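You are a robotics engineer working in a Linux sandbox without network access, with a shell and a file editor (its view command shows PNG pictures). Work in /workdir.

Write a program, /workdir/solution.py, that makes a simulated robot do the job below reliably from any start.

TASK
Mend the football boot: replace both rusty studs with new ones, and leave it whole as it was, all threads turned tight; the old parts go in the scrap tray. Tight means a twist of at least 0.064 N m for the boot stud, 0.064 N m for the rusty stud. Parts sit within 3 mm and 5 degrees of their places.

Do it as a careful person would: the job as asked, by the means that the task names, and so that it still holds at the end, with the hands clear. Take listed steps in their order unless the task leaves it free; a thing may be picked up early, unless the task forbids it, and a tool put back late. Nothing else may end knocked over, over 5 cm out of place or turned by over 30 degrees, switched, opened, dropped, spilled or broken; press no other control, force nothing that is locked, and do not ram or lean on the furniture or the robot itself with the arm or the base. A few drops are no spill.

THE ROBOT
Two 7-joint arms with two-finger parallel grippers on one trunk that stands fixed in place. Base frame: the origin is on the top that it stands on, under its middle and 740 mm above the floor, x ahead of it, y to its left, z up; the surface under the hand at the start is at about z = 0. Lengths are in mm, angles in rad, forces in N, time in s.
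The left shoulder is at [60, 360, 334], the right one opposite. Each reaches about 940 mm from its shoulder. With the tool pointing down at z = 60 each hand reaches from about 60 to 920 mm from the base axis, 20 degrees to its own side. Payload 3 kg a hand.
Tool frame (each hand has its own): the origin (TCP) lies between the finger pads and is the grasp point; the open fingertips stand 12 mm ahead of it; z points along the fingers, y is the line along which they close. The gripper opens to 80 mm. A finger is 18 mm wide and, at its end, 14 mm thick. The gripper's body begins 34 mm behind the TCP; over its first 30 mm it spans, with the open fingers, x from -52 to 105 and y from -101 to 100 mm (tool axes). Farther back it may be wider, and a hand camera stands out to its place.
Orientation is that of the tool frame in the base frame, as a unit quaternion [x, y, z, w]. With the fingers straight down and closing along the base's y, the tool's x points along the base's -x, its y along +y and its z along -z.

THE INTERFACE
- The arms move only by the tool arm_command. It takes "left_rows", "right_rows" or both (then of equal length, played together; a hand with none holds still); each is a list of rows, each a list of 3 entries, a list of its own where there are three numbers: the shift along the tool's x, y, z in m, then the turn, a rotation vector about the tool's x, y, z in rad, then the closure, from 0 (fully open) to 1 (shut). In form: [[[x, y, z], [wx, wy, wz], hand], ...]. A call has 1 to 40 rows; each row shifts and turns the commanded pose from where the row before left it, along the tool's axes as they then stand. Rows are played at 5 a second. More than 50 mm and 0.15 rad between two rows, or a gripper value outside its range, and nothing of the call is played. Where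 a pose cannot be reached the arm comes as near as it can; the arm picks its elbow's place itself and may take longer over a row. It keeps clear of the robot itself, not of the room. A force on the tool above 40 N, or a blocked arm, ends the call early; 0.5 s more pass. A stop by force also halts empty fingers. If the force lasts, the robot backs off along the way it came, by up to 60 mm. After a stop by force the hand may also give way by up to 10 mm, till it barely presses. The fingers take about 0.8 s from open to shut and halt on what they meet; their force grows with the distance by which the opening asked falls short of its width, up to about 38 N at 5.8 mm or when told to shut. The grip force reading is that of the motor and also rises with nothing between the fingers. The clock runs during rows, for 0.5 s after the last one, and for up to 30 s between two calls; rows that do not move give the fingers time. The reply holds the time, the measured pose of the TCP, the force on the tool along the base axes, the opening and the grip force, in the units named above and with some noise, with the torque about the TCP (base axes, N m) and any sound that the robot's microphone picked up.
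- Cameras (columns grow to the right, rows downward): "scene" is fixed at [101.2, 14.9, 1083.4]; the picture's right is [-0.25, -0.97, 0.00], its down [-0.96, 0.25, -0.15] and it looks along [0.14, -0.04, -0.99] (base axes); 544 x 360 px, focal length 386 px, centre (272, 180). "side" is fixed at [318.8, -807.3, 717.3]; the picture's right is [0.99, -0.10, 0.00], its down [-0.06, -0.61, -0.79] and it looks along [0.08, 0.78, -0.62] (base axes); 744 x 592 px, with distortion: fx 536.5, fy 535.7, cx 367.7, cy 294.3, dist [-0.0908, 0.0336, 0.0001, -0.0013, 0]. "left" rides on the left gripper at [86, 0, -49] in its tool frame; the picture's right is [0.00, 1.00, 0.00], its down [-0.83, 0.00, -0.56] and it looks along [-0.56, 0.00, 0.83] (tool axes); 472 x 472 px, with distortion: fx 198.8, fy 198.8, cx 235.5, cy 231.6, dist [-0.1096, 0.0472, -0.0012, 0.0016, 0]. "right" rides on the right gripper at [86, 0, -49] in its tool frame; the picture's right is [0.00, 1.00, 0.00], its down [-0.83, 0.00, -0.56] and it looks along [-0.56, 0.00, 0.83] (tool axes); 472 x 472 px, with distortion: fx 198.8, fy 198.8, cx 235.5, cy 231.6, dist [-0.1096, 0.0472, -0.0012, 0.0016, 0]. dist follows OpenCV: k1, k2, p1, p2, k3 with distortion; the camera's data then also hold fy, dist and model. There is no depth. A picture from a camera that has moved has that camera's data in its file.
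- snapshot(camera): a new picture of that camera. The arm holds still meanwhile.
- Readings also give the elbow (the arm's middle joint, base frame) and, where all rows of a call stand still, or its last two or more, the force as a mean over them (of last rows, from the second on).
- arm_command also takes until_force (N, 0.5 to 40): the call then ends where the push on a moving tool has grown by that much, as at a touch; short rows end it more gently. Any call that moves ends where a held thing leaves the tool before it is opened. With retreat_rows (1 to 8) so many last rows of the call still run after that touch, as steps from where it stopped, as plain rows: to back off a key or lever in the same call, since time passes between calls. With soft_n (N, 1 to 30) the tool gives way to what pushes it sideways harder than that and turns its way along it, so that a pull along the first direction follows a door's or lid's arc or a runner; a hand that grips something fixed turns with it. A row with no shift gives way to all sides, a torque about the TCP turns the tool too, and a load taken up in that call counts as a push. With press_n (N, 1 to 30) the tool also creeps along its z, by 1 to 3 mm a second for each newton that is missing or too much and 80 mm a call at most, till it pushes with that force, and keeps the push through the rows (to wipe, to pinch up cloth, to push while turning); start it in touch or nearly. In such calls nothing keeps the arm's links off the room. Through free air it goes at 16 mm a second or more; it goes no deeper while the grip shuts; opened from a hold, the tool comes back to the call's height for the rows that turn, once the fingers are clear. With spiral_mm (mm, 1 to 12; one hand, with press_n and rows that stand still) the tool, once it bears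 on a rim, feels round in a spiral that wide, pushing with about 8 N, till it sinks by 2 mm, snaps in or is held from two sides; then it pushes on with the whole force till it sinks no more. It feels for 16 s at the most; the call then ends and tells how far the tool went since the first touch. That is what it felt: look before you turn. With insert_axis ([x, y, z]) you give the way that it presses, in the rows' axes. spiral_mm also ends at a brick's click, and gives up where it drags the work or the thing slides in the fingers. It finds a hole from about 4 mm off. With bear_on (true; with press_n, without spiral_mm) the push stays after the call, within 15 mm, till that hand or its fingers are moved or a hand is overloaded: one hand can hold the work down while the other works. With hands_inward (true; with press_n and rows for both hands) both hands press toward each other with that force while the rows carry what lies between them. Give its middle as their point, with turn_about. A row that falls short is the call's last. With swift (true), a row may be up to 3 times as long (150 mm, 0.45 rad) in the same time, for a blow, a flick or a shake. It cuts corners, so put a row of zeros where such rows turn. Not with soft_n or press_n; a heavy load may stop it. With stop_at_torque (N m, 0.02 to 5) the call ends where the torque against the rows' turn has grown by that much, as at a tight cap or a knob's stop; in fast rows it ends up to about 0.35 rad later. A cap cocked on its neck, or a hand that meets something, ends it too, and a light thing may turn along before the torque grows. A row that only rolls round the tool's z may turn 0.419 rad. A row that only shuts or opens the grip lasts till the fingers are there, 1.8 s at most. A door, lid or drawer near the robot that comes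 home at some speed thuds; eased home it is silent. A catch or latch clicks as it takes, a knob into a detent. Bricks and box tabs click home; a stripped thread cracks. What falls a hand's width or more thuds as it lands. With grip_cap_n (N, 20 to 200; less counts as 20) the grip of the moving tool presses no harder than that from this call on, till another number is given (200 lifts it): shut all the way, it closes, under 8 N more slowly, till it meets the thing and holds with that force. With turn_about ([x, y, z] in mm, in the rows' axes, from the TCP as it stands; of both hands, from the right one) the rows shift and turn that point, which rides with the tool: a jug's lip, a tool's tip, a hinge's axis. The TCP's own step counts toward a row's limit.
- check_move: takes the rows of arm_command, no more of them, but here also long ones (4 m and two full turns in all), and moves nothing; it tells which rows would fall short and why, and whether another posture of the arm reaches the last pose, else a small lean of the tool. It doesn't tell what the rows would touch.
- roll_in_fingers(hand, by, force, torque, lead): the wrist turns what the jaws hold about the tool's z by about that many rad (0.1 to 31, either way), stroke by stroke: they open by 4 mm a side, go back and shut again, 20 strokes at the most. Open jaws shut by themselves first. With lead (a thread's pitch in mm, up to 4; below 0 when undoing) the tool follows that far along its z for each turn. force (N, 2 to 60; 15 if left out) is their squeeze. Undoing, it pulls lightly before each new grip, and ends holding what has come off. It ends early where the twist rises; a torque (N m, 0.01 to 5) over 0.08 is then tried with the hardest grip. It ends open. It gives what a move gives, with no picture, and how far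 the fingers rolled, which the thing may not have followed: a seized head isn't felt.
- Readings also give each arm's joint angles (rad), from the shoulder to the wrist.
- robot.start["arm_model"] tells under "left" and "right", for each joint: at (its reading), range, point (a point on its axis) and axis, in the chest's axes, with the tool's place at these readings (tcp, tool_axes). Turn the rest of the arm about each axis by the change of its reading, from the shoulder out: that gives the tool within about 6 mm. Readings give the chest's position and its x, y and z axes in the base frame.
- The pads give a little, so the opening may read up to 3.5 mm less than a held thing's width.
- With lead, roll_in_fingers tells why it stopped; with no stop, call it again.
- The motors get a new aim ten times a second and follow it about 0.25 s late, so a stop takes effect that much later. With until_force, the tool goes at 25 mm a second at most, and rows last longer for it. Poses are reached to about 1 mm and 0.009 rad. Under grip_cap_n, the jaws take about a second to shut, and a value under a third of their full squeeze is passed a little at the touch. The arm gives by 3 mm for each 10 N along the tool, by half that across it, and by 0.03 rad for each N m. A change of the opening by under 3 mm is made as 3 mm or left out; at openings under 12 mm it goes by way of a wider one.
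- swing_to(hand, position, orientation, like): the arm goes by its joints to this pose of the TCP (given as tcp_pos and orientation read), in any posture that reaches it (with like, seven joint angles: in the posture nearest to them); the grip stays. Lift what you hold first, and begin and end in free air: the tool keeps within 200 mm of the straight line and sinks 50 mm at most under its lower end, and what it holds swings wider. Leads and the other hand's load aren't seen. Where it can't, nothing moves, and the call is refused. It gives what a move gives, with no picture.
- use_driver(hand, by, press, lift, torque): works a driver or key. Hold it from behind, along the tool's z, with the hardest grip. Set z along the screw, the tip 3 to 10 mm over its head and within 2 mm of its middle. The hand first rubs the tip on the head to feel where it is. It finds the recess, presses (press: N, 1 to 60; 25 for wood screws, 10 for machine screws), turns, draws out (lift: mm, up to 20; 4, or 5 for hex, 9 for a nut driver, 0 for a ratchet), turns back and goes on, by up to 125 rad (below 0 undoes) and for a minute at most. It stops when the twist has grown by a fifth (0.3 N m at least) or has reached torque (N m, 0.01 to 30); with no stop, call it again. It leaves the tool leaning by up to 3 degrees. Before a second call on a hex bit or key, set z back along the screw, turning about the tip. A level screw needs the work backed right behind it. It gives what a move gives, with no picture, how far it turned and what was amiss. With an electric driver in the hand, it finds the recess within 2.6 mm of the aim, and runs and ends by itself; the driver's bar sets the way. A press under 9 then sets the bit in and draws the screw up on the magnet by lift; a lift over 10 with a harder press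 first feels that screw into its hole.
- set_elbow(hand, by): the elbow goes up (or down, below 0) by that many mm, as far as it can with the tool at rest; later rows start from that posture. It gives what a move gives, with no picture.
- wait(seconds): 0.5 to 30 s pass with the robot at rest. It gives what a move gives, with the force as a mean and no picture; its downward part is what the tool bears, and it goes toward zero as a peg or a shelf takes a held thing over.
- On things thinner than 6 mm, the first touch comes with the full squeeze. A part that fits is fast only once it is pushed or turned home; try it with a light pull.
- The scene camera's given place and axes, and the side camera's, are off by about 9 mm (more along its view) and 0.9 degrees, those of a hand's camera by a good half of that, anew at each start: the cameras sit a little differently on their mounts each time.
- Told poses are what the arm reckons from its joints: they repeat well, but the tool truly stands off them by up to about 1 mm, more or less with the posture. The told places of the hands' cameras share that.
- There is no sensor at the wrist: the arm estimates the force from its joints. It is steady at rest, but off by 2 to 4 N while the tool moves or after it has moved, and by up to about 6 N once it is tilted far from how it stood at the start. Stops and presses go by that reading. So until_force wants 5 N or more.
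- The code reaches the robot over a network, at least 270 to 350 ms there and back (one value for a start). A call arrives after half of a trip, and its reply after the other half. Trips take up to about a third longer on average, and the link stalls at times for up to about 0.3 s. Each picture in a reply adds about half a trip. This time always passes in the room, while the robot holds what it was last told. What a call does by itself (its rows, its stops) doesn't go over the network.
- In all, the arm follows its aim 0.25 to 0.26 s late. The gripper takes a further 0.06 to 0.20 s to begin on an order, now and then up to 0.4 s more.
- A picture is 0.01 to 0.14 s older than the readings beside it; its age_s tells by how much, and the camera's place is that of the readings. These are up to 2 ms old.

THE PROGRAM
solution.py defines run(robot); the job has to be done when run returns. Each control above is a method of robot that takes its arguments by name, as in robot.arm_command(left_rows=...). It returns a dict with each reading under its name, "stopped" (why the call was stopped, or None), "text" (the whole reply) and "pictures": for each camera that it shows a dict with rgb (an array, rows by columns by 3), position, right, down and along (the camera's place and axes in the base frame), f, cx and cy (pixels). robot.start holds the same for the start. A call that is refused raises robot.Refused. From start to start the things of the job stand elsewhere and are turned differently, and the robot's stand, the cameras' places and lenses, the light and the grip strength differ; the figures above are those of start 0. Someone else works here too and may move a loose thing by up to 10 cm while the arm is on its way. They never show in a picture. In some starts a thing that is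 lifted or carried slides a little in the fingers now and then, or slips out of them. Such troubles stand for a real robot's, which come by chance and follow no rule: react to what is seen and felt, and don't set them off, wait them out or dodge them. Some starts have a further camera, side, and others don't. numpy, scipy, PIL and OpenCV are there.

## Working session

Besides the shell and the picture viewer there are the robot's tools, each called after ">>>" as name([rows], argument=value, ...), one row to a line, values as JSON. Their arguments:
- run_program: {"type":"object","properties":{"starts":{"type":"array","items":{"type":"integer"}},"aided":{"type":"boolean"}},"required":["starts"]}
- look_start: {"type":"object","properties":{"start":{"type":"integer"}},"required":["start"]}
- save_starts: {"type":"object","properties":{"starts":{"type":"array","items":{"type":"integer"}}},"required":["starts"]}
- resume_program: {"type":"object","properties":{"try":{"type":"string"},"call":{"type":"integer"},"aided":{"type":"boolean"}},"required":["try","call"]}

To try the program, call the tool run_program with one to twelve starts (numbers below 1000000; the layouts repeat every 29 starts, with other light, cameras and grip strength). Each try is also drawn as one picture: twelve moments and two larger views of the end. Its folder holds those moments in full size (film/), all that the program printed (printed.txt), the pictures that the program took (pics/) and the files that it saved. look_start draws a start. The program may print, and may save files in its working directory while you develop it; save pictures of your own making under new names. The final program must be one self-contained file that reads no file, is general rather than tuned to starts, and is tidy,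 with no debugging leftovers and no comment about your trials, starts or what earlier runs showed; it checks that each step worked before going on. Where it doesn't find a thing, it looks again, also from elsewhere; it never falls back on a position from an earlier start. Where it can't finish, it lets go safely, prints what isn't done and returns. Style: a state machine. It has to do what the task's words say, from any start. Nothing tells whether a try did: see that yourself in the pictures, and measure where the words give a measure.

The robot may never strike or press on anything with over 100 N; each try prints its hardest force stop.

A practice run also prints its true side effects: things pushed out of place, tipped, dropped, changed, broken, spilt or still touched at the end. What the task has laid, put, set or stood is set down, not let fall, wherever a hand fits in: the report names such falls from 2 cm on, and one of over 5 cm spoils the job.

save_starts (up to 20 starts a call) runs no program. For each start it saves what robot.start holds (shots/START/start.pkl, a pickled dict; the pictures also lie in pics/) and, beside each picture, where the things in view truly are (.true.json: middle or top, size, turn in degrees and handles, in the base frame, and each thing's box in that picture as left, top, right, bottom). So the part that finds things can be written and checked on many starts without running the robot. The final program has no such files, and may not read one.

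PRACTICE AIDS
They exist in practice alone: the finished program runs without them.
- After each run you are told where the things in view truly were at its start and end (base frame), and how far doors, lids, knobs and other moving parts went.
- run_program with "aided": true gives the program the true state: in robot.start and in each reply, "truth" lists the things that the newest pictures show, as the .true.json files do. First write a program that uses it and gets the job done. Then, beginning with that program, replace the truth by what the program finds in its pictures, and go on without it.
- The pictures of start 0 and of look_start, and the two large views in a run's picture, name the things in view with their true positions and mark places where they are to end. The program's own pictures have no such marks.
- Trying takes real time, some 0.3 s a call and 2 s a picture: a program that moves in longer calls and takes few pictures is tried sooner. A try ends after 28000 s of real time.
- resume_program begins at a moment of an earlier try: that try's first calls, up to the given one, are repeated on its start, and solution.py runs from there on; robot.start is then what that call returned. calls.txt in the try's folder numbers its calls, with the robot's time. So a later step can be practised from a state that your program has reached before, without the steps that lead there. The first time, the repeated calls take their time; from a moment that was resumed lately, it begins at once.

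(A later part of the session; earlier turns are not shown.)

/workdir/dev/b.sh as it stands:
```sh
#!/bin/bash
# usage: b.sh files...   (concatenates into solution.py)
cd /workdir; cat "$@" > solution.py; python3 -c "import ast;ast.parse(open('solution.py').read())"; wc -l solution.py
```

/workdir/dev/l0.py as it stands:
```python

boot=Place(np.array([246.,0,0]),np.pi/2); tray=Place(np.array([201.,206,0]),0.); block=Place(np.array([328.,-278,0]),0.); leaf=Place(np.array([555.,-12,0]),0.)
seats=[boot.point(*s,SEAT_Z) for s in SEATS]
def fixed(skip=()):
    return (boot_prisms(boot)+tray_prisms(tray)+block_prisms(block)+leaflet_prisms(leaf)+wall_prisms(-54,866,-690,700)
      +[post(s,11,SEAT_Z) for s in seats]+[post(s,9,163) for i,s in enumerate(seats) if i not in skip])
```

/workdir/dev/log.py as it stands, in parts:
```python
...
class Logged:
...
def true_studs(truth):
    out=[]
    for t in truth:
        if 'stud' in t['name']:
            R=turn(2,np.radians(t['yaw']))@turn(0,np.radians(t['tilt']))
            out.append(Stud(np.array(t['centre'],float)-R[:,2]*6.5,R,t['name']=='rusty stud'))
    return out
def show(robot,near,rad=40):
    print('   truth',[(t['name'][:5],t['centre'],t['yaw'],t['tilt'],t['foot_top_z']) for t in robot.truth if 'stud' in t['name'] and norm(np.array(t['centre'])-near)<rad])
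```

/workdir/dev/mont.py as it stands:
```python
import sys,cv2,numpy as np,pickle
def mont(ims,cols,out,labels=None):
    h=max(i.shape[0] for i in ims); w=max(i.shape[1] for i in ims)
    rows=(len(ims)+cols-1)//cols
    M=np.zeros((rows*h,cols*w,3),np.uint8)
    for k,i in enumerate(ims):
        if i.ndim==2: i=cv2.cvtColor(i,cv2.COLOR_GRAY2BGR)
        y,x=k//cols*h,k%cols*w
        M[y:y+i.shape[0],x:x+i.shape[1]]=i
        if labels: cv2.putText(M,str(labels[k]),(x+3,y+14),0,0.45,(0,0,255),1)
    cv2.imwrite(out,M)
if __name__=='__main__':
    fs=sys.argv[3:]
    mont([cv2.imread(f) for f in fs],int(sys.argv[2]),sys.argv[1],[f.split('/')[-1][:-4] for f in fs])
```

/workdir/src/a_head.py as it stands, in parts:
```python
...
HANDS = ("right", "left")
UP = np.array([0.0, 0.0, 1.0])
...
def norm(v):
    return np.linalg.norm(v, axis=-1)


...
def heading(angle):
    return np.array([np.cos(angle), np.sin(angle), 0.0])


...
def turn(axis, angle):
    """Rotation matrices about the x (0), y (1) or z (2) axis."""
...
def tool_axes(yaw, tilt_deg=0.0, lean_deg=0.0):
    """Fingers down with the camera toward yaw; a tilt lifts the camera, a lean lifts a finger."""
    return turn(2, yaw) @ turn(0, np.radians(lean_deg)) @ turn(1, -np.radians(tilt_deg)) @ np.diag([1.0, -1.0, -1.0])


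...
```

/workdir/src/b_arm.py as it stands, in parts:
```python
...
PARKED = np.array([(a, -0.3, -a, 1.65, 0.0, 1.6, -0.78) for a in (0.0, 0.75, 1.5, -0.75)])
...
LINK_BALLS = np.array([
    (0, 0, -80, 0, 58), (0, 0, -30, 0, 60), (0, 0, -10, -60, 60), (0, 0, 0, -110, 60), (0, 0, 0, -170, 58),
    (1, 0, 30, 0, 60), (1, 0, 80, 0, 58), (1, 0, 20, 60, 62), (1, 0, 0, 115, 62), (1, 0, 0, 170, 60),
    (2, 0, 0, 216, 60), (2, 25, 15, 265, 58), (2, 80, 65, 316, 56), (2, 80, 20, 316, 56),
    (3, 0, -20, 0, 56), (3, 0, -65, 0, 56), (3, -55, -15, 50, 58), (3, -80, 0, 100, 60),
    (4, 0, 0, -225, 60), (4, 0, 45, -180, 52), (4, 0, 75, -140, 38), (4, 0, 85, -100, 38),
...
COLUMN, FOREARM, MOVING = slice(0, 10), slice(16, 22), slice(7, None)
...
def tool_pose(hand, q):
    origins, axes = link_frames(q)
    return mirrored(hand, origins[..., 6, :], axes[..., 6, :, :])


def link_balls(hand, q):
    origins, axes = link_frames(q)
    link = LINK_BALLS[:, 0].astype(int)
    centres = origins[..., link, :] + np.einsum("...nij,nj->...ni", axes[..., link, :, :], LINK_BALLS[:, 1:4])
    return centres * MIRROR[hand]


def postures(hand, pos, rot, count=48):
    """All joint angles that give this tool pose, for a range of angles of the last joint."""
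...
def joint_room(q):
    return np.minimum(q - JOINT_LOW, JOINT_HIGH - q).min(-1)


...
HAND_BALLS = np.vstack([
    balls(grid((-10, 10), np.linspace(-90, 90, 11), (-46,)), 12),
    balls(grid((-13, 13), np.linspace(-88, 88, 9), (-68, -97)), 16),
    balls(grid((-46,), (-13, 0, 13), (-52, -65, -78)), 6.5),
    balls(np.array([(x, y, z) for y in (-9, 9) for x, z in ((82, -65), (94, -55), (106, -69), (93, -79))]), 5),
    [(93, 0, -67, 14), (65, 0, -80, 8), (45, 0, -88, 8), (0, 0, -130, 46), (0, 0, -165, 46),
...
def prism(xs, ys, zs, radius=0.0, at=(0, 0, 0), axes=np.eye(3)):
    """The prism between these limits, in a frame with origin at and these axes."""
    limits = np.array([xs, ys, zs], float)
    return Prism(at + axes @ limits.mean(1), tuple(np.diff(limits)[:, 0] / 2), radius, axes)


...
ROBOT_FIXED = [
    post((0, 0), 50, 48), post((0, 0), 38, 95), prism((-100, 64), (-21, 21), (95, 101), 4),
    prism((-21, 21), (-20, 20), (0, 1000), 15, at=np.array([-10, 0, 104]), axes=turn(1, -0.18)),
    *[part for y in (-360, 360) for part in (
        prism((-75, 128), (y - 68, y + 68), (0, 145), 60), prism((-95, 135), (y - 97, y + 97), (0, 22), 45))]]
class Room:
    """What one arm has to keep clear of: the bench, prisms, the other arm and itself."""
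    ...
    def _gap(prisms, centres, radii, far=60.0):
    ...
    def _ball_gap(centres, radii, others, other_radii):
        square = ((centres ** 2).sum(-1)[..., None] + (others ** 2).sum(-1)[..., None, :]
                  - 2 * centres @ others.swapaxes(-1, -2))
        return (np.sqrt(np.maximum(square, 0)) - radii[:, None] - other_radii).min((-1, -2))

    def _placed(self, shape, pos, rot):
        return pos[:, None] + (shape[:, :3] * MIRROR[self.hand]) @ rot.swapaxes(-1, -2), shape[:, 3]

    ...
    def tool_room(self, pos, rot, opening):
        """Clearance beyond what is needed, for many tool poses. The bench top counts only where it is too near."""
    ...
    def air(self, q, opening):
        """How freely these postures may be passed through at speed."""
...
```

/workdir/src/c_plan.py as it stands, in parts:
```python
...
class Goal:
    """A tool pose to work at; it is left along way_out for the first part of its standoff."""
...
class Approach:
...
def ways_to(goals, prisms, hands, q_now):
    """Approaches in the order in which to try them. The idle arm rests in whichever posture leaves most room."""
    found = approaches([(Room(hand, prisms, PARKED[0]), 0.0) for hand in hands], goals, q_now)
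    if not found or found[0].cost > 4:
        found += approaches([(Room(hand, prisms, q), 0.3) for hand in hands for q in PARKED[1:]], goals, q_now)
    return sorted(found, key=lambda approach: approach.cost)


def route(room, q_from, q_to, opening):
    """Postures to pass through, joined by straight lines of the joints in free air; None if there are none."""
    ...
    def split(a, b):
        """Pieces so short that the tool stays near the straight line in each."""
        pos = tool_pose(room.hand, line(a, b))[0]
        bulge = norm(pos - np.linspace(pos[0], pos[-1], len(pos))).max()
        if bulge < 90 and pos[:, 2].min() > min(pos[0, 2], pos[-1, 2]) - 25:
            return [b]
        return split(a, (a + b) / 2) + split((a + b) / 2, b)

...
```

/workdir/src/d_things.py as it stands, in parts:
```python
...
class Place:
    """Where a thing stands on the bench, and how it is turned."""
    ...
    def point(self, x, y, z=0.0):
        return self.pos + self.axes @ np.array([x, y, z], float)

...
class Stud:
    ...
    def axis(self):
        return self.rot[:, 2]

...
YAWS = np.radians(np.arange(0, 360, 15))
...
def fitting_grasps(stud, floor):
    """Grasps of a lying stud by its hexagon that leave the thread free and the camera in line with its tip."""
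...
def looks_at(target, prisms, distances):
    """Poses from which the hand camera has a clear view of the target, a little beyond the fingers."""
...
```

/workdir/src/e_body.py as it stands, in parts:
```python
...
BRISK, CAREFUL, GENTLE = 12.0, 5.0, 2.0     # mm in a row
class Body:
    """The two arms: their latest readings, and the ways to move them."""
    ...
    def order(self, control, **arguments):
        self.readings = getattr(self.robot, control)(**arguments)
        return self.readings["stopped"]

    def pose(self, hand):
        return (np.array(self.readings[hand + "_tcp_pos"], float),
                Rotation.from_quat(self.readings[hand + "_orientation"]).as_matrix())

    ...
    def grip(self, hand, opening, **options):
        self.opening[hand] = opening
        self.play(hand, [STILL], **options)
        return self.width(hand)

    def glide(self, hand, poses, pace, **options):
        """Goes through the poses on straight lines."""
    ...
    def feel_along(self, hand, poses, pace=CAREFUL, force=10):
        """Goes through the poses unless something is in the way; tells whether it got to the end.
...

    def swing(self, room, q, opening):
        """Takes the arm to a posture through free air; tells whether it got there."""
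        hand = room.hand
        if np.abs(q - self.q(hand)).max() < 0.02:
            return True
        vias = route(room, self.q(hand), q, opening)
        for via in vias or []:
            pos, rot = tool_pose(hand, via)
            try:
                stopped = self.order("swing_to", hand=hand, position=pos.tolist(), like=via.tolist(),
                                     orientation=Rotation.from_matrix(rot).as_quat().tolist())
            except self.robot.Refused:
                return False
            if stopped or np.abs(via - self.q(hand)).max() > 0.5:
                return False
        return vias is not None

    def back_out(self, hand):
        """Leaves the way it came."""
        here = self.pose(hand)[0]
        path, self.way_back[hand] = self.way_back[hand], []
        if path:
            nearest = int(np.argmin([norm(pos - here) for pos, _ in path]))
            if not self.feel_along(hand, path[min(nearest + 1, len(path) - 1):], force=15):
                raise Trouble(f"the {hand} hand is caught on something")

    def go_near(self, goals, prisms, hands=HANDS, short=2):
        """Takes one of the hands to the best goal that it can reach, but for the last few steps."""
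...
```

View /workdir/runs/010_start0/film.png

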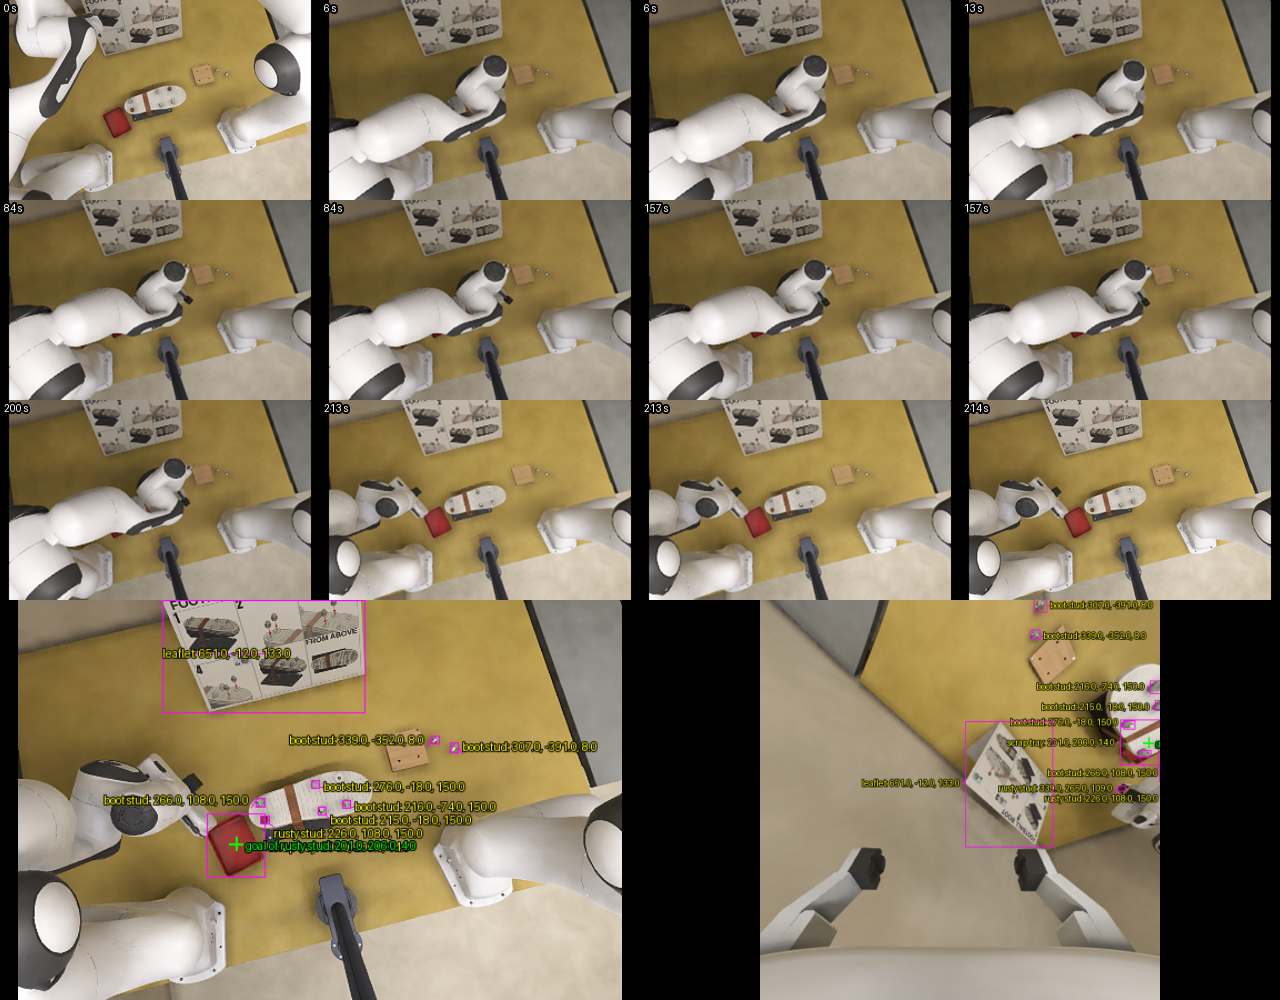

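```bash
cd /workdir; cat runs/010_start0/calls.txt | cut -c1-330 | tail -8
```

```text
8 156.5 s roll_in_fingers
9 200.3 s roll_in_fingers
10 201.3 s arm_command
11 204.3 s arm_command
12 204.7 s snapshot
13 207.4 s swing_to
14 209.7 s swing_to
15 213.3 s swing_to
```

```bash
cd /workdir; cat > tmp/t.py <<'E'
import pickle
exec(''.join(open(f).read() for f in ['src/a_head.py','src/b_arm.py','src/c_plan.py','src/d_things.py','src/e_body.py','dev/log.py','dev/l0.py']))
r=pickle.load(open('runs/010_start0/s012.pkl','rb'))
tray=Place(np.array([201.,206,0]),np.radians(-167))
Q={h:np.array(r[h+'_joint angles']) for h in HANDS}
def own(room,q):
    q=q[None]
    links, radii = link_balls(room.hand, q), LINK_BALLS[:, 4]
    hand, hand_radii = room._placed(HAND_BALLS, *tool_pose(room.hand, q))
    return np.r_[room._ball_gap(hand, hand_radii, links[:, COLUMN], radii[COLUMN]),room._ball_gap(links[:, -8:], radii[-8:], links[:, COLUMN], radii[COLUMN]),room._ball_gap(hand[:, :-5], hand_radii[:-5], links[:, FOREARM], radii[FOREARM]),room._gap(ROBOT_FIXED,hand,hand_radii),room._gap(ROBOT_FIXED,links[:,MOVING],radii[MOVING]),joint_room(q)]
for h in HANDS:
  for a in ways_to([Goal(tray.point(-25,0,25),tool_axes(y),opening=26.) for y in YAWS],fixed([0]),[h],Q):
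    print(h,a.cost,a.q,len(a.path),a.path[0][0],own(a.room,a.q))
    for v in route(a.room,Q[h],a.q,26) or []: print('    ',v,tool_pose(h,v)[0],own(a.room,v))
E
python3 tmp/t.py
```

```text
right 3.5110173589281506 [ 2.07  0.46 -0.74  2.22  0.29  0.41  0.12] 11 [225.36 200.89 142.47] [382.86 288.42 182.83  60.    47.93   0.79]
     [ 1.04  0.08 -0.37  1.94  0.15  1.01 -0.33] [520.49  28.14 360.78] [409.18 314.82 156.02  60.    60.     1.1 ]
     [ 2.07  0.46 -0.74  2.22  0.29  0.41  0.12] [225.36 200.89 142.47] [382.86 288.42 182.83  60.    47.93   0.79]
right 4.00812671539247 [ 1.98  0.57 -0.76  2.13  0.31  0.43 -3.18] 12 [289.66 201.36 128.93] [424.83 300.45 176.81  60.    54.44   0.47]
     [ 1.    0.14 -0.38  1.89  0.15  1.02 -1.98] [547.89  12.89 349.19] [419.83 319.99 159.65  60.    60.     1.14]
     [ 1.98  0.57 -0.76  2.13  0.31  0.43 -3.18] [289.66 201.36 128.93] [424.83 300.45 176.81  60.    54.44   0.47]
right 4.149514166590203 [ 1.88  0.43 -0.53  2.26  0.52  0.23  1.73] 10 [225.36 206.26 131.73] [382.01 294.71 162.99  60.    60.     0.35]
     [ 0.61 -0.08 -0.06  1.73  0.16  1.04 -0.03] [575.52 -20.59 561.25] [444.95 335.94 168.68  60.    60.     1.31]
     [ 1.2   0.14 -0.1   1.81  0.32  0.47  0.71] [380.7  280.09 473.01] [475.55 335.9  183.7   60.    60.     1.04]
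     [ 1.88  0.43 -0.53  2.26  0.52  0.23  1.73] [225.36 206.26 131.73] [382.01 294.71 162.99  60.    60.     0.35]
left 2.1722827057630223 [ 0.89  0.08 -0.54  2.81 -2.5  -0.34  0.85] 7 [225.36 211.62  97.  ] [ 52.51  75.14 168.41  46.32  60.     0.22]
     [ 0.54 -0.05  0.    2.51 -0.79  0.48  1.2 ] [499.66 112.89 225.82] [332.71 174.14 175.46  60.    60.     0.53]
     [ 0.39 -0.09 -0.42  2.61 -1.59  0.2   0.87] [530.84 324.62 207.26] [271.74 119.47 187.01  60.    60.     0.42]
     [ 0.89  0.08 -0.54  2.81 -2.5  -0.34  0.85] [225.36 211.62  97.  ] [ 52.51  75.14 168.41  46.32  60.     0.22]
left 2.3097620106313905 [ 0.91  0.13 -0.55  2.78 -2.63 -0.33 -2.23] 7 [232.29 234.65  88.13] [ 51.91  93.8  169.    40.    60.     0.23]
left 2.6756314588751757 [ 0.87  0.18 -0.51  2.76 -2.54 -0.32  1.6 ] 6 [240.06 226.32  78.39] [ 90.12  96.55 162.71  60.    60.     0.26]
     [ 0.34 -0.16  0.21  2.03  0.01  1.18  0.38] [508.96  79.48 424.22] [369.85 297.18 153.99  60.    60.     1.01]
     [ 0.   -0.3  -0.    1.65  0.    1.6  -0.78] [527.85 360.   638.41] [404.06 335.65 107.59  60.    60.     1.39]
     [ 0.38 -0.09 -0.67  2.14 -1.49  0.51  0.45] [657.72 568.22 436.25] [400.98 222.96 182.71  60.    60.     0.9 ]
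     [ 0.62  0.04 -0.59  2.45 -2.01  0.09  1.03] [559.39 285.99 203.77] [274.91 151.25 182.74  60.    60.     0.59]
     [ 0.87  0.18 -0.51  2.76 -2.54 -0.32  1.6 ] [240.06 226.32  78.39] [ 90.12  96.55 162.71  60.    60.     0.26]
```

```bash
cd /workdir; cat > dev/e7.py <<'E'
def run(robot):
    global tray
    robot=Logged(robot); b=Body(robot); robot.quiet=True
    tray=Place(np.array([201.,206,0]),np.radians(-167))
    rng=np.random.default_rng(1); log=[]; pr=fixed()
    def sw(h,q):
        pos,rot=tool_pose(h,q); q0=b.q(h); t0=robot.last['time']; w0=time.time()
        try:
            b.order("swing_to", hand=h, position=pos.tolist(), like=q.tolist(), orientation=Rotation.from_matrix(rot).as_quat().tolist()); ok=True
        except robot.Refused as e: ok=False
        log.append((h,q0,q,b.q(h),ok,robot.last['time']-t0,time.time()-w0,b.pose(h)[0]-pos)); pickle.dump(log,open('log.pkl','wb'))
        return ok
    for h in HANDS: b.grip(h,30)
    sw('right',PARKED[0]); sw('left',PARKED[0])
    for h in HANDS:
        room=Room(h,pr,PARKED[0]); n=0
        while n<45:
            pos=rng.uniform([100,-400,70],[450,400,300]); rot=tool_axes(rng.uniform(0,6.28),rng.choice([0,0,-30,30,60]))
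            q=postures(h,pos,rot)
            if not len(q): continue
            q=q[(joint_room(q)>0.08)&(room.air(q,30)>22)]
            if not len(q): continue
            c=0.25*np.abs(q[:,2])+0.1*np.abs(q[:,4])+0.1*np.abs(q-b.q(h)).max(-1)+rng.uniform(0,.5,len(q))
            q=q[c.argmin()]; vias=route(room,b.q(h),q,30)
            if not vias: continue
            n+=1
            for v in vias:
                if not sw(h,v) or np.abs(v-b.q(h)).max()>.5: break
        for v in route(room,b.q(h),PARKED[0],30) or []: sw(h,v)
E
dev/b.sh src/[a-e]_*.py dev/log.py dev/l0.py dev/e7.py
```

```text
766 solution.py
```

>>> run_program(starts=[0], aided=true)

```text
start 0: the program ran to its end; ended at 457 s after 151 calls; force stops 0; side effects: none; picture: runs/011_start0/film.png
truly, at the start (base frame, mm): boot stud middle [266.0, 108.0, 150.0], turned -90.0 degrees; boot stud middle [307.0, -391.0, 8.0], turned -118.0 degrees; boot stud middle [276.0, -18.0, 150.0], turned -90.0 degrees; boot stud middle [215.0, -18.0, 150.0], turned -90.0 degrees; boot stud middle [339.0, -352.0, 8.0], turned -144.0 degrees; boot stud middle [216.0, -74.0, 150.0], turned -90.0 degrees; rusty stud middle [226.0, 108.0, 150.0], turned -90.0 degrees; rusty stud middle [276.0, -74.0, 150.0], turned -90.0 degrees; scrap top [201.0, 206.0, 4.0], turned -167.0 degrees; leaflet middle [651.0, -12.0, 133.0], turned -90.0 degrees
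truly, at the end (base frame, mm): boot stud middle [266.0, 108.0, 150.0], turned -90.0 degrees; boot stud middle [307.0, -391.0, 8.0], turned -118.0 degrees; boot stud middle [276.0, -18.0, 150.0], turned -90.0 degrees; boot stud middle [215.0, -18.0, 150.0], turned -90.0 degrees; boot stud middle [339.0, -352.0, 8.0], turned -144.0 degrees; boot stud middle [216.0, -74.0, 150.0], turned -90.0 degrees; rusty stud middle [226.0, 108.0, 150.0], turned -90.0 degrees; rusty stud middle [276.0, -74.0, 150.0], turned -90.0 degrees; scrap top [201.0, 206.0, 4.0], turned -167.0 degrees
```

```bash
cd /workdir; cat > tmp/t2.py <<'E'
import pickle
exec(open('tmp/t.py').read().split('for h in HANDS')[0])
L=pickle.load(open('runs/011_start0/log.pkl','rb'))
print(len(L),'real',sum(l[6] for l in L),'sim',sum(l[5] for l in L))
dq=np.array([np.abs(l[2]-l[3]).max() for l in L if l[4]]); print('dq pct',np.percentile(dq,[10,50,75,90,97,100]),'pos err',np.percentile([norm(l[7]) for l in L if l[4]],[50,90,100]))
for h,q0,q,q1,ok,t,w,e in L:
    room=Room(h,[],PARKED[0])
    if not ok or np.abs(q-q1).max()>.2:
        print(h[0],'OK ' if ok else 'REF',q0,q,(q1-q) if ok else '',tool_pose(h,q)[0].round(),own(room,q).round(2)[[0,1,3,4,5]],'%.1f'%t)
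E
python3 tmp/t2.py
```

```text
Traceback (most recent call last):
  File "/workdir/tmp/t2.py", line 2, in <module>
    exec(open('tmp/t.py').read().split('for h in HANDS')[0])
    ~~~~^^^^^^^^^^^^^^^^^^^^^^^^^^^^^^^^^^^^^^^^^^^^^^^^^^^^
  File "<string>", line 5
    Q={h:np.array(r[h+'_joint angles']) 
      ^
SyntaxError: '{' was never closed
```

```bash
cd /workdir; sed -i "s/split('for h in HANDS')/split('for h in HANDS:')/" tmp/t2.py; python3 tmp/t2.py
```

```text
149 real 242.11097145080566 sim 453.7
dq pct [0.01 0.02 0.04 0.07 0.09 0.31] pos err [0.53 0.83 1.8 ]
r OK  [ 1.69 -0.28 -0.45  2.45 -0.15  0.95 -0.38] [ 0.22  0.04  0.37  2.51 -1.43  0.24 -1.16] [ 0.3  -0.   -0.31  0.    0.01 -0.01 -0.01] [462. -47. 196.] [289.32 143.85  60.    60.     0.53] 3.4
```

```bash
cd /workdir; cat >> tmp/t2.py <<'E'
Qs=np.array([l[2] for l in L]); print(Qs.min(0),Qs.max(0)); print(Qs[np.argsort(Qs[:,5])[:8]]); print(Qs[np.argsort(-Qs[:,3])[:5]])
O=np.array([own(Room(l[0],[],PARKED[0]),l[2]) for l in L]); print(np.sort(O,0)[:5])
E
python3 tmp/t2.py | tail -22
cat > dev/e8.py <<'E'
def run(robot):
    robot=Logged(robot); b=Body(robot); h='left'; b.opening[h]=0
    print(b.q(h))
    def sw(q):
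        pos,rot=tool_pose(h,q)
        try:
            b.order("swing_to", hand=h, position=pos.tolist(), like=q.tolist(), orientation=Rotation.from_matrix(rot).as_quat().tolist()); print('ok',q,b.q(h)); return True
        except robot.Refused as e: print('ref',q,pos); return False
    q0=b.q(h); q1=np.array([0.91,0.13,-0.55,2.78,-2.63,-0.33,-2.23])
    p0,R0=b.pose(h); p1,R1=tool_pose(h,q1)
    print(robot.check_move(left_rows=[[((p1-p0)@R0/1000).tolist(),Rotation.from_matrix(R0.T@R1).as_rotvec().tolist(),1]])['text'])
    for t in (.2,.4,.6,.8,1): sw(q0+(q1-q0)*t)
    b.glide(h,[(p1,R1)],CAREFUL); print(b.q(h))
E
dev/b.sh src/[a-e]_*.py dev/log.py dev/l0.py dev/e8.py
```

```text
149 real 242.11097145080566 sim 453.7
dq pct [0.01 0.02 0.04 0.07 0.09 0.31] pos err [0.53 0.83 1.8 ]
r OK  [ 1.69 -0.28 -0.45  2.45 -0.15  0.95 -0.38] [ 0.22  0.04  0.37  2.51 -1.43  0.24 -1.16] [ 0.3  -0.   -0.31  0.    0.01 -0.01 -0.01] [462. -47. 196.] [289.32 143.85  60.    60.     0.53] 3.4
[-1.39 -1.13 -1.56  0.79 -2.72 -0.47 -3.4 ] [2.28 1.16 1.66 2.95 2.53 1.79 1.95]
[[-0.2   0.36  1.22  2.17  2.2  -0.47  0.86]
 [-1.25  0.36  1.18  2.56 -2.71 -0.47 -1.94]
 [ 1.36  0.97 -0.28  1.26 -2.57 -0.46 -0.48]
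 [-0.79  0.24  1.46  2.81  2.45 -0.39  0.49]
 [ 0.72  0.32 -0.52  2.51 -2.7  -0.38 -0.6 ]
 [-0.36  0.51  0.58  2.32 -2.42 -0.38 -2.06]
 [-0.01  0.16  0.57  2.02 -2.34 -0.35 -0.25]
 [-0.36  0.37  0.89  2.58  1.79 -0.32  0.94]]
[[-0.36 -0.8   0.59  2.95  1.14  0.99  1.35]
 [ 0.65 -0.47 -0.05  2.94 -0.83  0.24 -2.06]
 [ 1.89 -1.13 -1.01  2.93 -1.01  1.77 -0.12]
 [ 2.05 -0.97 -0.59  2.93 -1.1   1.09  1.59]
 [ 0.18 -0.37  0.04  2.93  0.02  0.58 -1.94]]
[[ 46.34  26.96 107.59  50.51  32.78   0.08]
 [ 57.44  38.05 107.59  56.63  60.     0.09]
 [ 72.49  42.12 107.59  59.74  60.     0.1 ]
 [ 92.25  43.4  107.59  60.    60.     0.1 ]
 [102.57  49.85 120.13  60.    60.     0.11]]
750 solution.py
```

>>> resume_program(try="010_start0", call=15, aided=true)

```text
start 0: the program ran to its end; ended at 224 s after 7 calls; force stops 0; side effects: fb rusty4 is still touched; picture: runs/012_start0/film.png
truly, at the start (base frame, mm): boot stud middle [266.0, 108.0, 150.0], turned -90.0 degrees; boot stud middle [307.0, -391.0, 8.0], turned -118.0 degrees; boot stud middle [276.0, -18.0, 150.0], turned -90.0 degrees; boot stud middle [215.0, -18.0, 150.0], turned -90.0 degrees; boot stud middle [339.0, -352.0, 8.0], turned -144.0 degrees; boot stud middle [216.0, -74.0, 150.0], turned -90.0 degrees; rusty stud middle [226.0, 108.0, 150.0], turned -90.0 degrees; rusty stud middle [276.0, -74.0, 150.0], turned -90.0 degrees; scrap top [201.0, 206.0, 4.0], turned -167.0 degrees; leaflet middle [651.0, -12.0, 133.0], turned -90.0 degrees
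truly, at the end (base frame, mm): boot stud middle [266.0, 108.0, 150.0], turned -90.0 degrees; boot stud middle [307.0, -391.0, 8.0], turned -118.0 degrees; boot stud middle [276.0, -18.0, 150.0], turned -90.0 degrees; boot stud middle [215.0, -18.0, 150.0], turned -90.0 degrees; boot stud middle [339.0, -352.0, 8.0], turned -144.0 degrees; boot stud middle [216.0, -74.0, 150.0], turned -90.0 degrees; rusty stud middle [226.0, 108.0, 150.0], turned -90.0 degrees; rusty stud middle [232.0, 233.0, 81.0], turned 60.0 degrees; scrap top [201.0, 206.0, 4.0], turned -167.0 degrees; scrap tray middle [201.0, 206.0, 14.0], turned -167.0 degrees
[ 0.31 -0.08 -0.3   2.88 -2.14 -0.08  1.03]
left hand would fall short: row 1 (row 1: the arm would meet the robot's body; short by 92.0 mm and 1.798 rad; another posture of the arm reaches the last pose)
[2] t215 swing l   -> [315.3, 247.0, 108.2] w 15.2 F [-0.6, 1.5, 2.0] dq 0.09
ok [ 0.43 -0.04 -0.35  2.86 -2.24 -0.13  0.38] [ 0.42 -0.03 -0.32  2.84 -2.3  -0.13  0.46]
[3] t217 swing l   -> [293.4, 236.1, 101.5] w 15.2 F [-0.4, 0.4, 1.0] dq 0.13
ok [ 0.55  0.01 -0.4   2.84 -2.33 -0.18 -0.28] [ 0.42  0.01 -0.27  2.83 -2.36 -0.18 -0.25]
[4] t219 swing l   -> [271.4, 229.7, 96.0] w 15.2 F [0.5, -1.7, 0.8] dq 0.29
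ok [ 0.67  0.05 -0.45  2.82 -2.43 -0.23 -0.93] [ 0.4   0.05 -0.16  2.81 -2.5  -0.23 -0.84]
[5] t221 swing l   -> [250.5, 228.9, 91.6] w 15.2 F [2.2, -0.7, 0.8] dq 0.03
ok [ 0.79  0.09 -0.5   2.8  -2.53 -0.28 -1.58] [ 0.76  0.09 -0.47  2.8  -2.54 -0.28 -1.57]
[6] t223 swing l   -> [232.7, 233.5, 88.5] w 15.2 F [1.6, -1.7, 1.4] dq 0.06
ok [ 0.91  0.13 -0.55  2.78 -2.63 -0.33 -2.23] [ 0.96  0.13 -0.61  2.79 -2.61 -0.33 -2.26]
[7] t224 arm_c l 1  -> [233.0, 233.1, 88.2] w 15.2 F [0.3, -0.3, 1.8] 
[ 0.96  0.13 -0.61  2.78 -2.61 -0.33 -2.27]
```

```bash
cd /workdir; python3 - <<'E'
s=open('src/e_body.py').read()
a=s.index('    def swing(self'); b=s.index('    def back_out')
s=s[:a]+'''    def swing(self, room, q, opening):
        """Takes the arm to a posture through free air; tells whether it got there. A refused swing is halved."""
        hand = room.hand
        if np.abs(q - self.q(hand)).max() < 0.02:
            return True
        vias = route(room, self.q(hand), q, opening)
        while vias:
            pos, rot = tool_pose(hand, vias[0])
            try:
                stopped = self.order("swing_to", hand=hand, position=pos.tolist(), like=vias[0].tolist(),
                                     orientation=Rotation.from_matrix(rot).as_quat().tolist())
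            except self.robot.Refused:
                if np.abs(vias[0] - self.q(hand)).max() < 0.3 or len(vias) > 12:
                    return False
                vias.insert(0, (vias[0] + self.q(hand)) / 2)
                continue
            if stopped or np.abs(vias.pop(0) - self.q(hand)).max() > 0.6:
                return False
        return vias is not None

'''+s[b:]
open('src/e_body.py','w').write(s)
E
cat > dev/e9.py <<'E'
def run(robot):
    global tray
    robot=Logged(robot); b=Body(robot); h='left'; b.opening[h]=0
    tray=Place(np.array([201.,206,0]),np.radians(-167))
    h,a=b.go_near([Goal(tray.point(-25,0,25),tool_axes(y),opening=26.) for y in YAWS],fixed([0]),[h]); print('cost',a.cost,a.q,len(a.path))
    robot.snapshot(camera=h)
    b.feel_along(h,[(a.goal.pos-3*UP,a.goal.rot)],GENTLE,7)
    b.grip(h,26); b.back_out(h); robot.snapshot(camera=h); show(robot,a.goal.pos,80)
    studs=[Stud(np.array([*c,8.])-heading(np.radians(y-90))*6.5,turn(2,np.radians(y))@turn(0,np.pi/2)) for c,y in(((307,-391),-118),((339,-352),-144))]
    s=studs[1]; pr=fixed([0])+[studs[0].prism()]
    h,a=b.go_near(looks_at(s.middle,pr,(130,170)),pr,short=0); robot.snapshot(camera=h); show(robot,s.pos,80)
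    h,a=b.go_near(fitting_grasps(s,0),pr); print('cost',a.cost,a.q,len(a.path)); robot.snapshot(camera=h)
    b.feel_along(h,a.path[-2:],GENTLE); robot.snapshot(camera=h)
    b.grip(h,0); robot.snapshot(camera=h); show(robot,s.pos,30)
    b.back_out(h); robot.snapshot(camera=h); show(robot,b.pose(h)[0],30); print(b.pose(h))
E
dev/b.sh src/[a-e]_*.py dev/log.py dev/l0.py dev/e9.py
```

```text
755 solution.py
```

>>> resume_program(try="010_start0", call=12, aided=true)

```text
start 0: the program crashed; ended at 241 s after 19 calls; force stops 0; side effects: none; picture: runs/013_start0/film.png
truly, at the start (base frame, mm): boot stud middle [266.0, 108.0, 150.0], turned -90.0 degrees; boot stud middle [307.0, -391.0, 8.0], turned -118.0 degrees; boot stud middle [276.0, -18.0, 150.0], turned -90.0 degrees; boot stud middle [215.0, -18.0, 150.0], turned -90.0 degrees; boot stud middle [339.0, -352.0, 8.0], turned -144.0 degrees; boot stud middle [216.0, -74.0, 150.0], turned -90.0 degrees; rusty stud middle [226.0, 108.0, 150.0], turned -90.0 degrees; rusty stud middle [276.0, -74.0, 150.0], turned -90.0 degrees; scrap top [201.0, 206.0, 4.0], turned -167.0 degrees; leaflet middle [651.0, -12.0, 133.0], turned -90.0 degrees
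truly, at the end (base frame, mm): boot stud middle [266.0, 108.0, 150.0], turned -90.0 degrees; boot stud middle [307.0, -391.0, 8.0], turned -118.0 degrees; boot stud middle [276.0, -18.0, 150.0], turned -90.0 degrees; boot stud middle [215.0, -18.0, 150.0], turned -90.0 degrees; boot stud middle [339.0, -352.0, 8.0], turned -144.0 degrees; boot stud middle [216.0, -74.0, 150.0], turned -90.0 degrees; rusty stud middle [226.0, 108.0, 150.0], turned -90.0 degrees; rusty stud middle [225.0, 211.0, 17.0], turned -120.0 degrees; scrap top [201.0, 206.0, 4.0], turned -167.0 degrees; leaflet middle [651.0, -12.0, 133.0], turned -90.0 degrees
[1] t207 swing l   -> [500.0, 112.8, 226.0] w 15.2 F [-1.3, -1.8, 2.0] dq 0.15
[2] t210 swing l   -> [530.7, 325.0, 207.3] w 15.2 F [-0.7, -1.1, 1.4] dq 0.11
[3] swing_to REFUSED it found no way there; nothing moved
[4] t212 swing l   -> [398.3, 211.7, 132.9] w 15.2 F [0.4, 0.7, 1.9] dq 0.22
[5] t214 swing l   -> [224.8, 211.7, 96.5] w 15.2 F [2.1, -0.8, 1.6] dq 0.02
[6] t217 arm_c l 12 {'until_force': 10} -> [225.7, 211.5, 49.0] w 15.2 F [-0.6, 0.7, 2.4] 
cost 2.172082705763022 [ 0.89  0.08 -0.54  2.81 -2.5  -0.34  0.85] 7
[7] snap left
[8] t221 arm_c l 14 {'until_force': 7} -> [226.0, 211.4, 23.9] w 15.2 F [-0.3, 0.3, 6.5] 
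[9] t222 arm_c l 1  -> [226.0, 211.4, 22.7] w 25.9 F [-0.4, -0.8, 3.1] 
[10] t227 arm_c l 18 {'until_force': 15} -> [225.5, 211.1, 97.3] w 25.9 F [-0.5, 0.4, -2.4] 
[11] snap left
   truth [('rusty', [225.0, 211.0, 17.0], -120.0, 0, [4.0, 29.0])]
[12] t230 swing l   -> [624.5, 266.3, 358.7] w 25.9 F [-1.9, -3.0, -1.0] dq 0.03
[13] t232 swing l   -> [585.7, 547.9, 689.9] w 25.9 F [0.0, 0.8, 1.7] dq 0.03
[14] t234 swing l   -> [527.9, 359.9, 638.0] w 25.9 F [0.7, 0.5, 1.0] dq 0.01
[15] t235 arm_c r 1  -> [527.8, -360.0, 638.5] w 30.0 F [-0.7, 3.0, 0.6] 
[16] t237 swing r   -> [563.6, -352.8, 312.6] w 30.0 F [1.6, 2.0, 0.3] dq 0.03
[17] t239 swing r   -> [388.4, -351.9, 52.1] w 30.0 F [3.3, 1.4, -1.1] dq 0.01
[18] snap right
   truth [('boot ', [307.0, -391.0, 8.0], -118.0, 90, [0.0, 16.0]), ('boot ', [339.0, -352.0, 8.0], -144.0, 90, [0.0, 16.0])]
[19] t240 arm_c r 1 {'until_force': 15} -> [388.9, -351.7, 52.7] w 30.0 F [2.1, 2.6, -1.0] 
Traceback (most recent call last):
  File "solution.py", line 752, in run
    h,a=b.go_near(fitting_grasps(s,0),pr); print('cost',a.cost,a.q,len(a.path)); robot.snapshot(camera=h)
        ~~~~~~~~~^^^^^^^^^^^^^^^^^^^^^^^^
  File "solution.py", line 698, in go_near
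    raise Trouble("there is no way to get there")
<run_path>.Trouble: there is no way to get there
```

```bash
cd /workdir; cat > dev/env.py <<'E'
import glob,os,sys
os.chdir('/workdir')
exec(''.join(open(f).read() for f in sorted(glob.glob('src/[a-y]_*.py'))+['dev/log.py']))
E
cat > tmp/t.py <<'E'
exec(open('/workdir/dev/env.py').read()); exec(open('dev/l0.py').read())
r=pickle.load(open('runs/013_start0/s018.pkl','rb'))
tray=Place(np.array([201.,206,0]),np.radians(-167))
Q={h:np.array(r[h+'_joint angles']) for h in HANDS}
studs=[Stud(np.array([*c,8.])-heading(np.radians(y-90))*6.5,turn(2,np.radians(y))@turn(0,np.pi/2)) for c,y in(((307,-391),-118),((339,-352),-144))]
for k in (0,1):
  s=studs[k]; pr=fixed([0])+[studs[1-k].prism()]; print(s.axis)
  for g in fitting_grasps(s,0): print(g.pos,Room('right',pr,PARKED[0]).tool_room(g.pos[None],g.rot[None],30))
  for a in ways_to(fitting_grasps(s,0),pr,HANDS,Q):
    h=a.room.hand; print(h,a.cost,a.q,len(a.path),a.path[0][0], route(a.room,Q[h],a.q,30) is not None)
E
python3 tmp/t.py; python3 dev/mont.py tmp/m.png 3 $(ls runs/013_start0/pics/*.png | grep -v 000_)
```

```text
[-0.88  0.47  0.  ]
[ 301.44 -388.05   16.39] [9.85]
[ 301.44 -388.05   16.39] [9.85]
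[ 302.29 -388.49   16.  ] [9.64]
[ 302.29 -388.49   16.  ] [9.64]
left 1.6696829782067928 [ 1.34  0.98 -0.08  1.37 -0.52  0.51  1.25] 5 [ 301.44 -388.05   64.39] True
left 1.8577264124819246 [ 1.04  1.04  0.36  1.27 -0.88  0.74  1.32] 5 [ 302.29 -388.49   64.  ] True
left 2.3060452787297354 [ 1.32  0.94 -0.03  1.45 -0.49  0.48  1.24] 5 [ 280.25 -376.78   57.96] True
[-0.59  0.81  0.  ]
[ 335.3  -346.91   16.39] [-8.81]
[ 335.3  -346.91   16.39] [-8.81]
[ 335.86 -347.68   16.  ] [-1.67]
[ 335.86 -347.68   16.  ] [-1.67]
```

View /workdir/tmp/m.png

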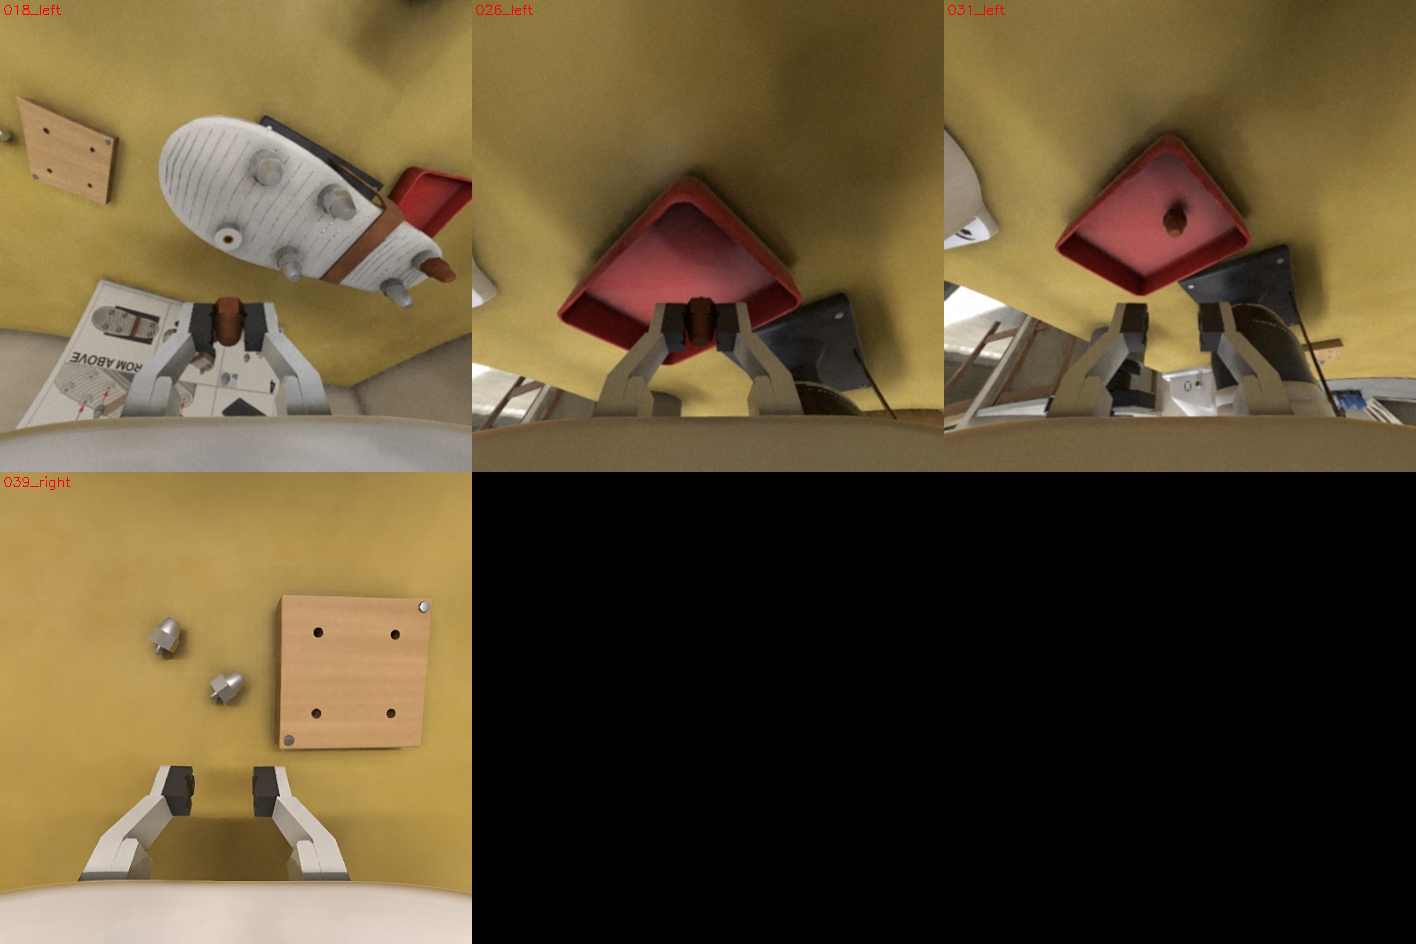

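```bash
cd /workdir; cat > dev/e10.py <<'E'
def held(robot,b,h):
    p,R=b.pose(h)
    for s in true_studs(robot.truth):
        if norm(s.pos-p)<35: print('   in tool: base',(s.pos-p)@R,'axis',s.axis@R,'x',s.rot[:,0]@R)
def run(robot):
    global tray
    robot=Logged(robot); b=Body(robot)
    tray=Place(np.array([201.,206,0]),np.radians(-167))
    studs=[Stud(np.array([*c,8.])-heading(np.radians(y-90))*6.5,turn(2,np.radians(y))@turn(0,np.pi/2)) for c,y in(((307,-391),-118),((339,-352),-144))]
    s=studs[0]; pr=fixed([0])+[studs[1].prism()]
    h,a=b.go_near(fitting_grasps(s,0),pr); print('cost',a.cost,a.q,len(a.path)); robot.snapshot(camera=h)
    b.feel_along(h,a.path[-2:],GENTLE); robot.snapshot(camera=h); held(robot,b,h)
    b.grip(h,0); robot.snapshot(camera=h); show(robot,s.pos,30); held(robot,b,h)
    b.back_out(h); robot.snapshot(camera=h); show(robot,b.pose(h)[0],30); held(robot,b,h)
    p0,R0=a.goal.pos,a.goal.rot; base=(s.pos-p0)@R0; print('base in tool',base)
    goals=[Goal(seats[0]+10*UP-tool_axes(y,60)@base,tool_axes(y,60),opening=27.) for y in YAWS]
    h,a=b.go_near(goals,pr,[h]); print('cost',a.cost,a.q,len(a.path)); robot.snapshot(camera=h); held(robot,b,h); show(robot,seats[0],50)
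    b.feel_along(h,a.path[-2:],GENTLE); robot.snapshot(camera=h); held(robot,b,h); show(robot,seats[0],50)
E
dev/b.sh src/[a-e]_*.py dev/log.py dev/l0.py dev/e10.py; tail -3 runs/013_start0/calls.txt
```

```text
758 solution.py
28 238.9 s swing_to
29 239.3 s snapshot
30 240.4 s arm_command
```

>>> resume_program(try="013_start0", call=29, aided=true)

```text
start 0: the program ran to its end; ended at 275 s after 19 calls; force stops 0; side effects: fb stud1 is still touched; picture: runs/014_start0/film.png
truly, at the start (base frame, mm): boot stud middle [266.0, 108.0, 150.0], turned -90.0 degrees; boot stud middle [307.0, -391.0, 8.0], turned -118.0 degrees; boot stud middle [276.0, -18.0, 150.0], turned -90.0 degrees; boot stud middle [215.0, -18.0, 150.0], turned -90.0 degrees; boot stud middle [339.0, -352.0, 8.0], turned -144.0 degrees; boot stud middle [216.0, -74.0, 150.0], turned -90.0 degrees; rusty stud middle [226.0, 108.0, 150.0], turned -90.0 degrees; rusty stud middle [276.0, -74.0, 150.0], turned -90.0 degrees; scrap top [201.0, 206.0, 4.0], turned -167.0 degrees; leaflet middle [651.0, -12.0, 133.0], turned -90.0 degrees
truly, at the end (base frame, mm): boot stud middle [266.0, 108.0, 150.0], turned -90.0 degrees; boot stud middle [275.0, -70.0, 160.0], turned -140.0 degrees; boot stud middle [276.0, -18.0, 150.0], turned -90.0 degrees; boot stud middle [215.0, -18.0, 150.0], turned -90.0 degrees; boot stud middle [339.0, -352.0, 8.0], turned -144.0 degrees; boot stud middle [216.0, -74.0, 150.0], turned -90.0 degrees; rusty stud middle [226.0, 108.0, 150.0], turned -90.0 degrees; rusty stud middle [225.0, 211.0, 17.0], turned -120.0 degrees; scrap tray middle [201.0, 206.0, 14.0], turned -167.0 degrees; leaflet middle [651.0, -12.0, 133.0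], turned -90.0 degrees
[1] t243 swing r   -> [563.5, -353.4, 313.0] w 30.0 F [3.0, 1.3, -0.4] dq 0.02
[2] t245 swing r   -> [528.6, -360.2, 637.6] w 30.0 F [2.5, 3.5, 3.0] dq 0.01
[3] t247 arm_c l 1  -> [527.9, 360.0, 638.7] w 30.0 F [0.0, 0.7, -0.8] 
[4] t249 swing l   -> [652.4, -33.6, 404.9] w 30.0 F [-0.1, 0.8, -0.2] dq 0.02
[5] t252 swing l   -> [301.3, -388.2, 64.6] w 30.0 F [0.1, 0.9, 1.6] dq 0.01
[6] t254 arm_c l 6 {'until_force': 10} -> [301.0, -388.1, 39.9] w 30.0 F [-0.8, 0.4, 2.3] 
cost 1.669582978206793 [ 1.34  0.98 -0.08  1.37 -0.52  0.51  1.25] 5
[7] snap left
[8] t257 arm_c l 13 {'until_force': 10} -> [301.6, -387.8, 17.1] w 30.0 F [0.3, -2.1, 1.6] 
[9] snap left
   in tool: base [-6.48 -0.28 14.28] axis [ 0.87 -0.   -0.5 ] x [-0. -1.  0.]
[10] t259 arm_c l 1  -> [301.6, -387.9, 17.2] w 16.6 F [0.3, -2.1, 1.5] 
[11] snap left
   truth [('boot ', [307.0, -390.0, 8.0], -117.0, 90, [0.0, 16.0])]
   in tool: base [-5.98  0.81 14.1 ] axis [ 0.86 -0.02 -0.5 ] x [-0.02 -1.    0.01]
[12] t263 arm_c l 12 {'until_force': 15} -> [300.9, -388.2, 64.3] w 16.6 F [0.5, -0.5, -0.1] 
[13] snap left
   truth [('boot ', [306.0, -391.0, 55.0], -117.0, 87, [46.0, 64.0])]
   in tool: base [-6.72  0.37 14.11] axis [ 0.87 -0.02 -0.49] x [ 0.   -1.    0.04]
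base in tool [-6.88 -0.   13.67]
[14] t266 swing l   -> [450.5, -73.5, 142.5] w 14.8 F [1.2, -1.6, 0.5] dq 0.03
[15] t268 swing l   -> [277.8, -82.2, 214.0] w 14.8 F [3.5, 0.0, -0.3] dq 0.04
[16] t270 arm_c l 6 {'until_force': 10} -> [278.5, -82.0, 189.4] w 14.8 F [2.0, 0.1, 1.1] 
cost 0.7274761331660194 [ 1.17  0.66  0.    1.49 -0.13  2.03 -0.13] 5
[17] snap left
   in tool: base [-5.02 -0.09 16.94] axis [ 0.89 -0.03 -0.45] x [-0.21 -0.91 -0.37]
   truth [('boot ', [275.0, -70.0, 183.0], -140.0, 4, [170.0, 196.0])]
[18] t274 arm_c l 13 {'until_force': 10} -> [277.5, -82.2, 166.4] w 14.8 F [1.2, 0.0, 2.6] 
[19] snap left
   in tool: base [-5.15  0.86 16.93] axis [ 0.89 -0.02 -0.46] x [-0.21 -0.91 -0.37]
   truth [('boot ', [275.0, -70.0, 160.0], -140.0, 3, [147.0, 173.0])]
```

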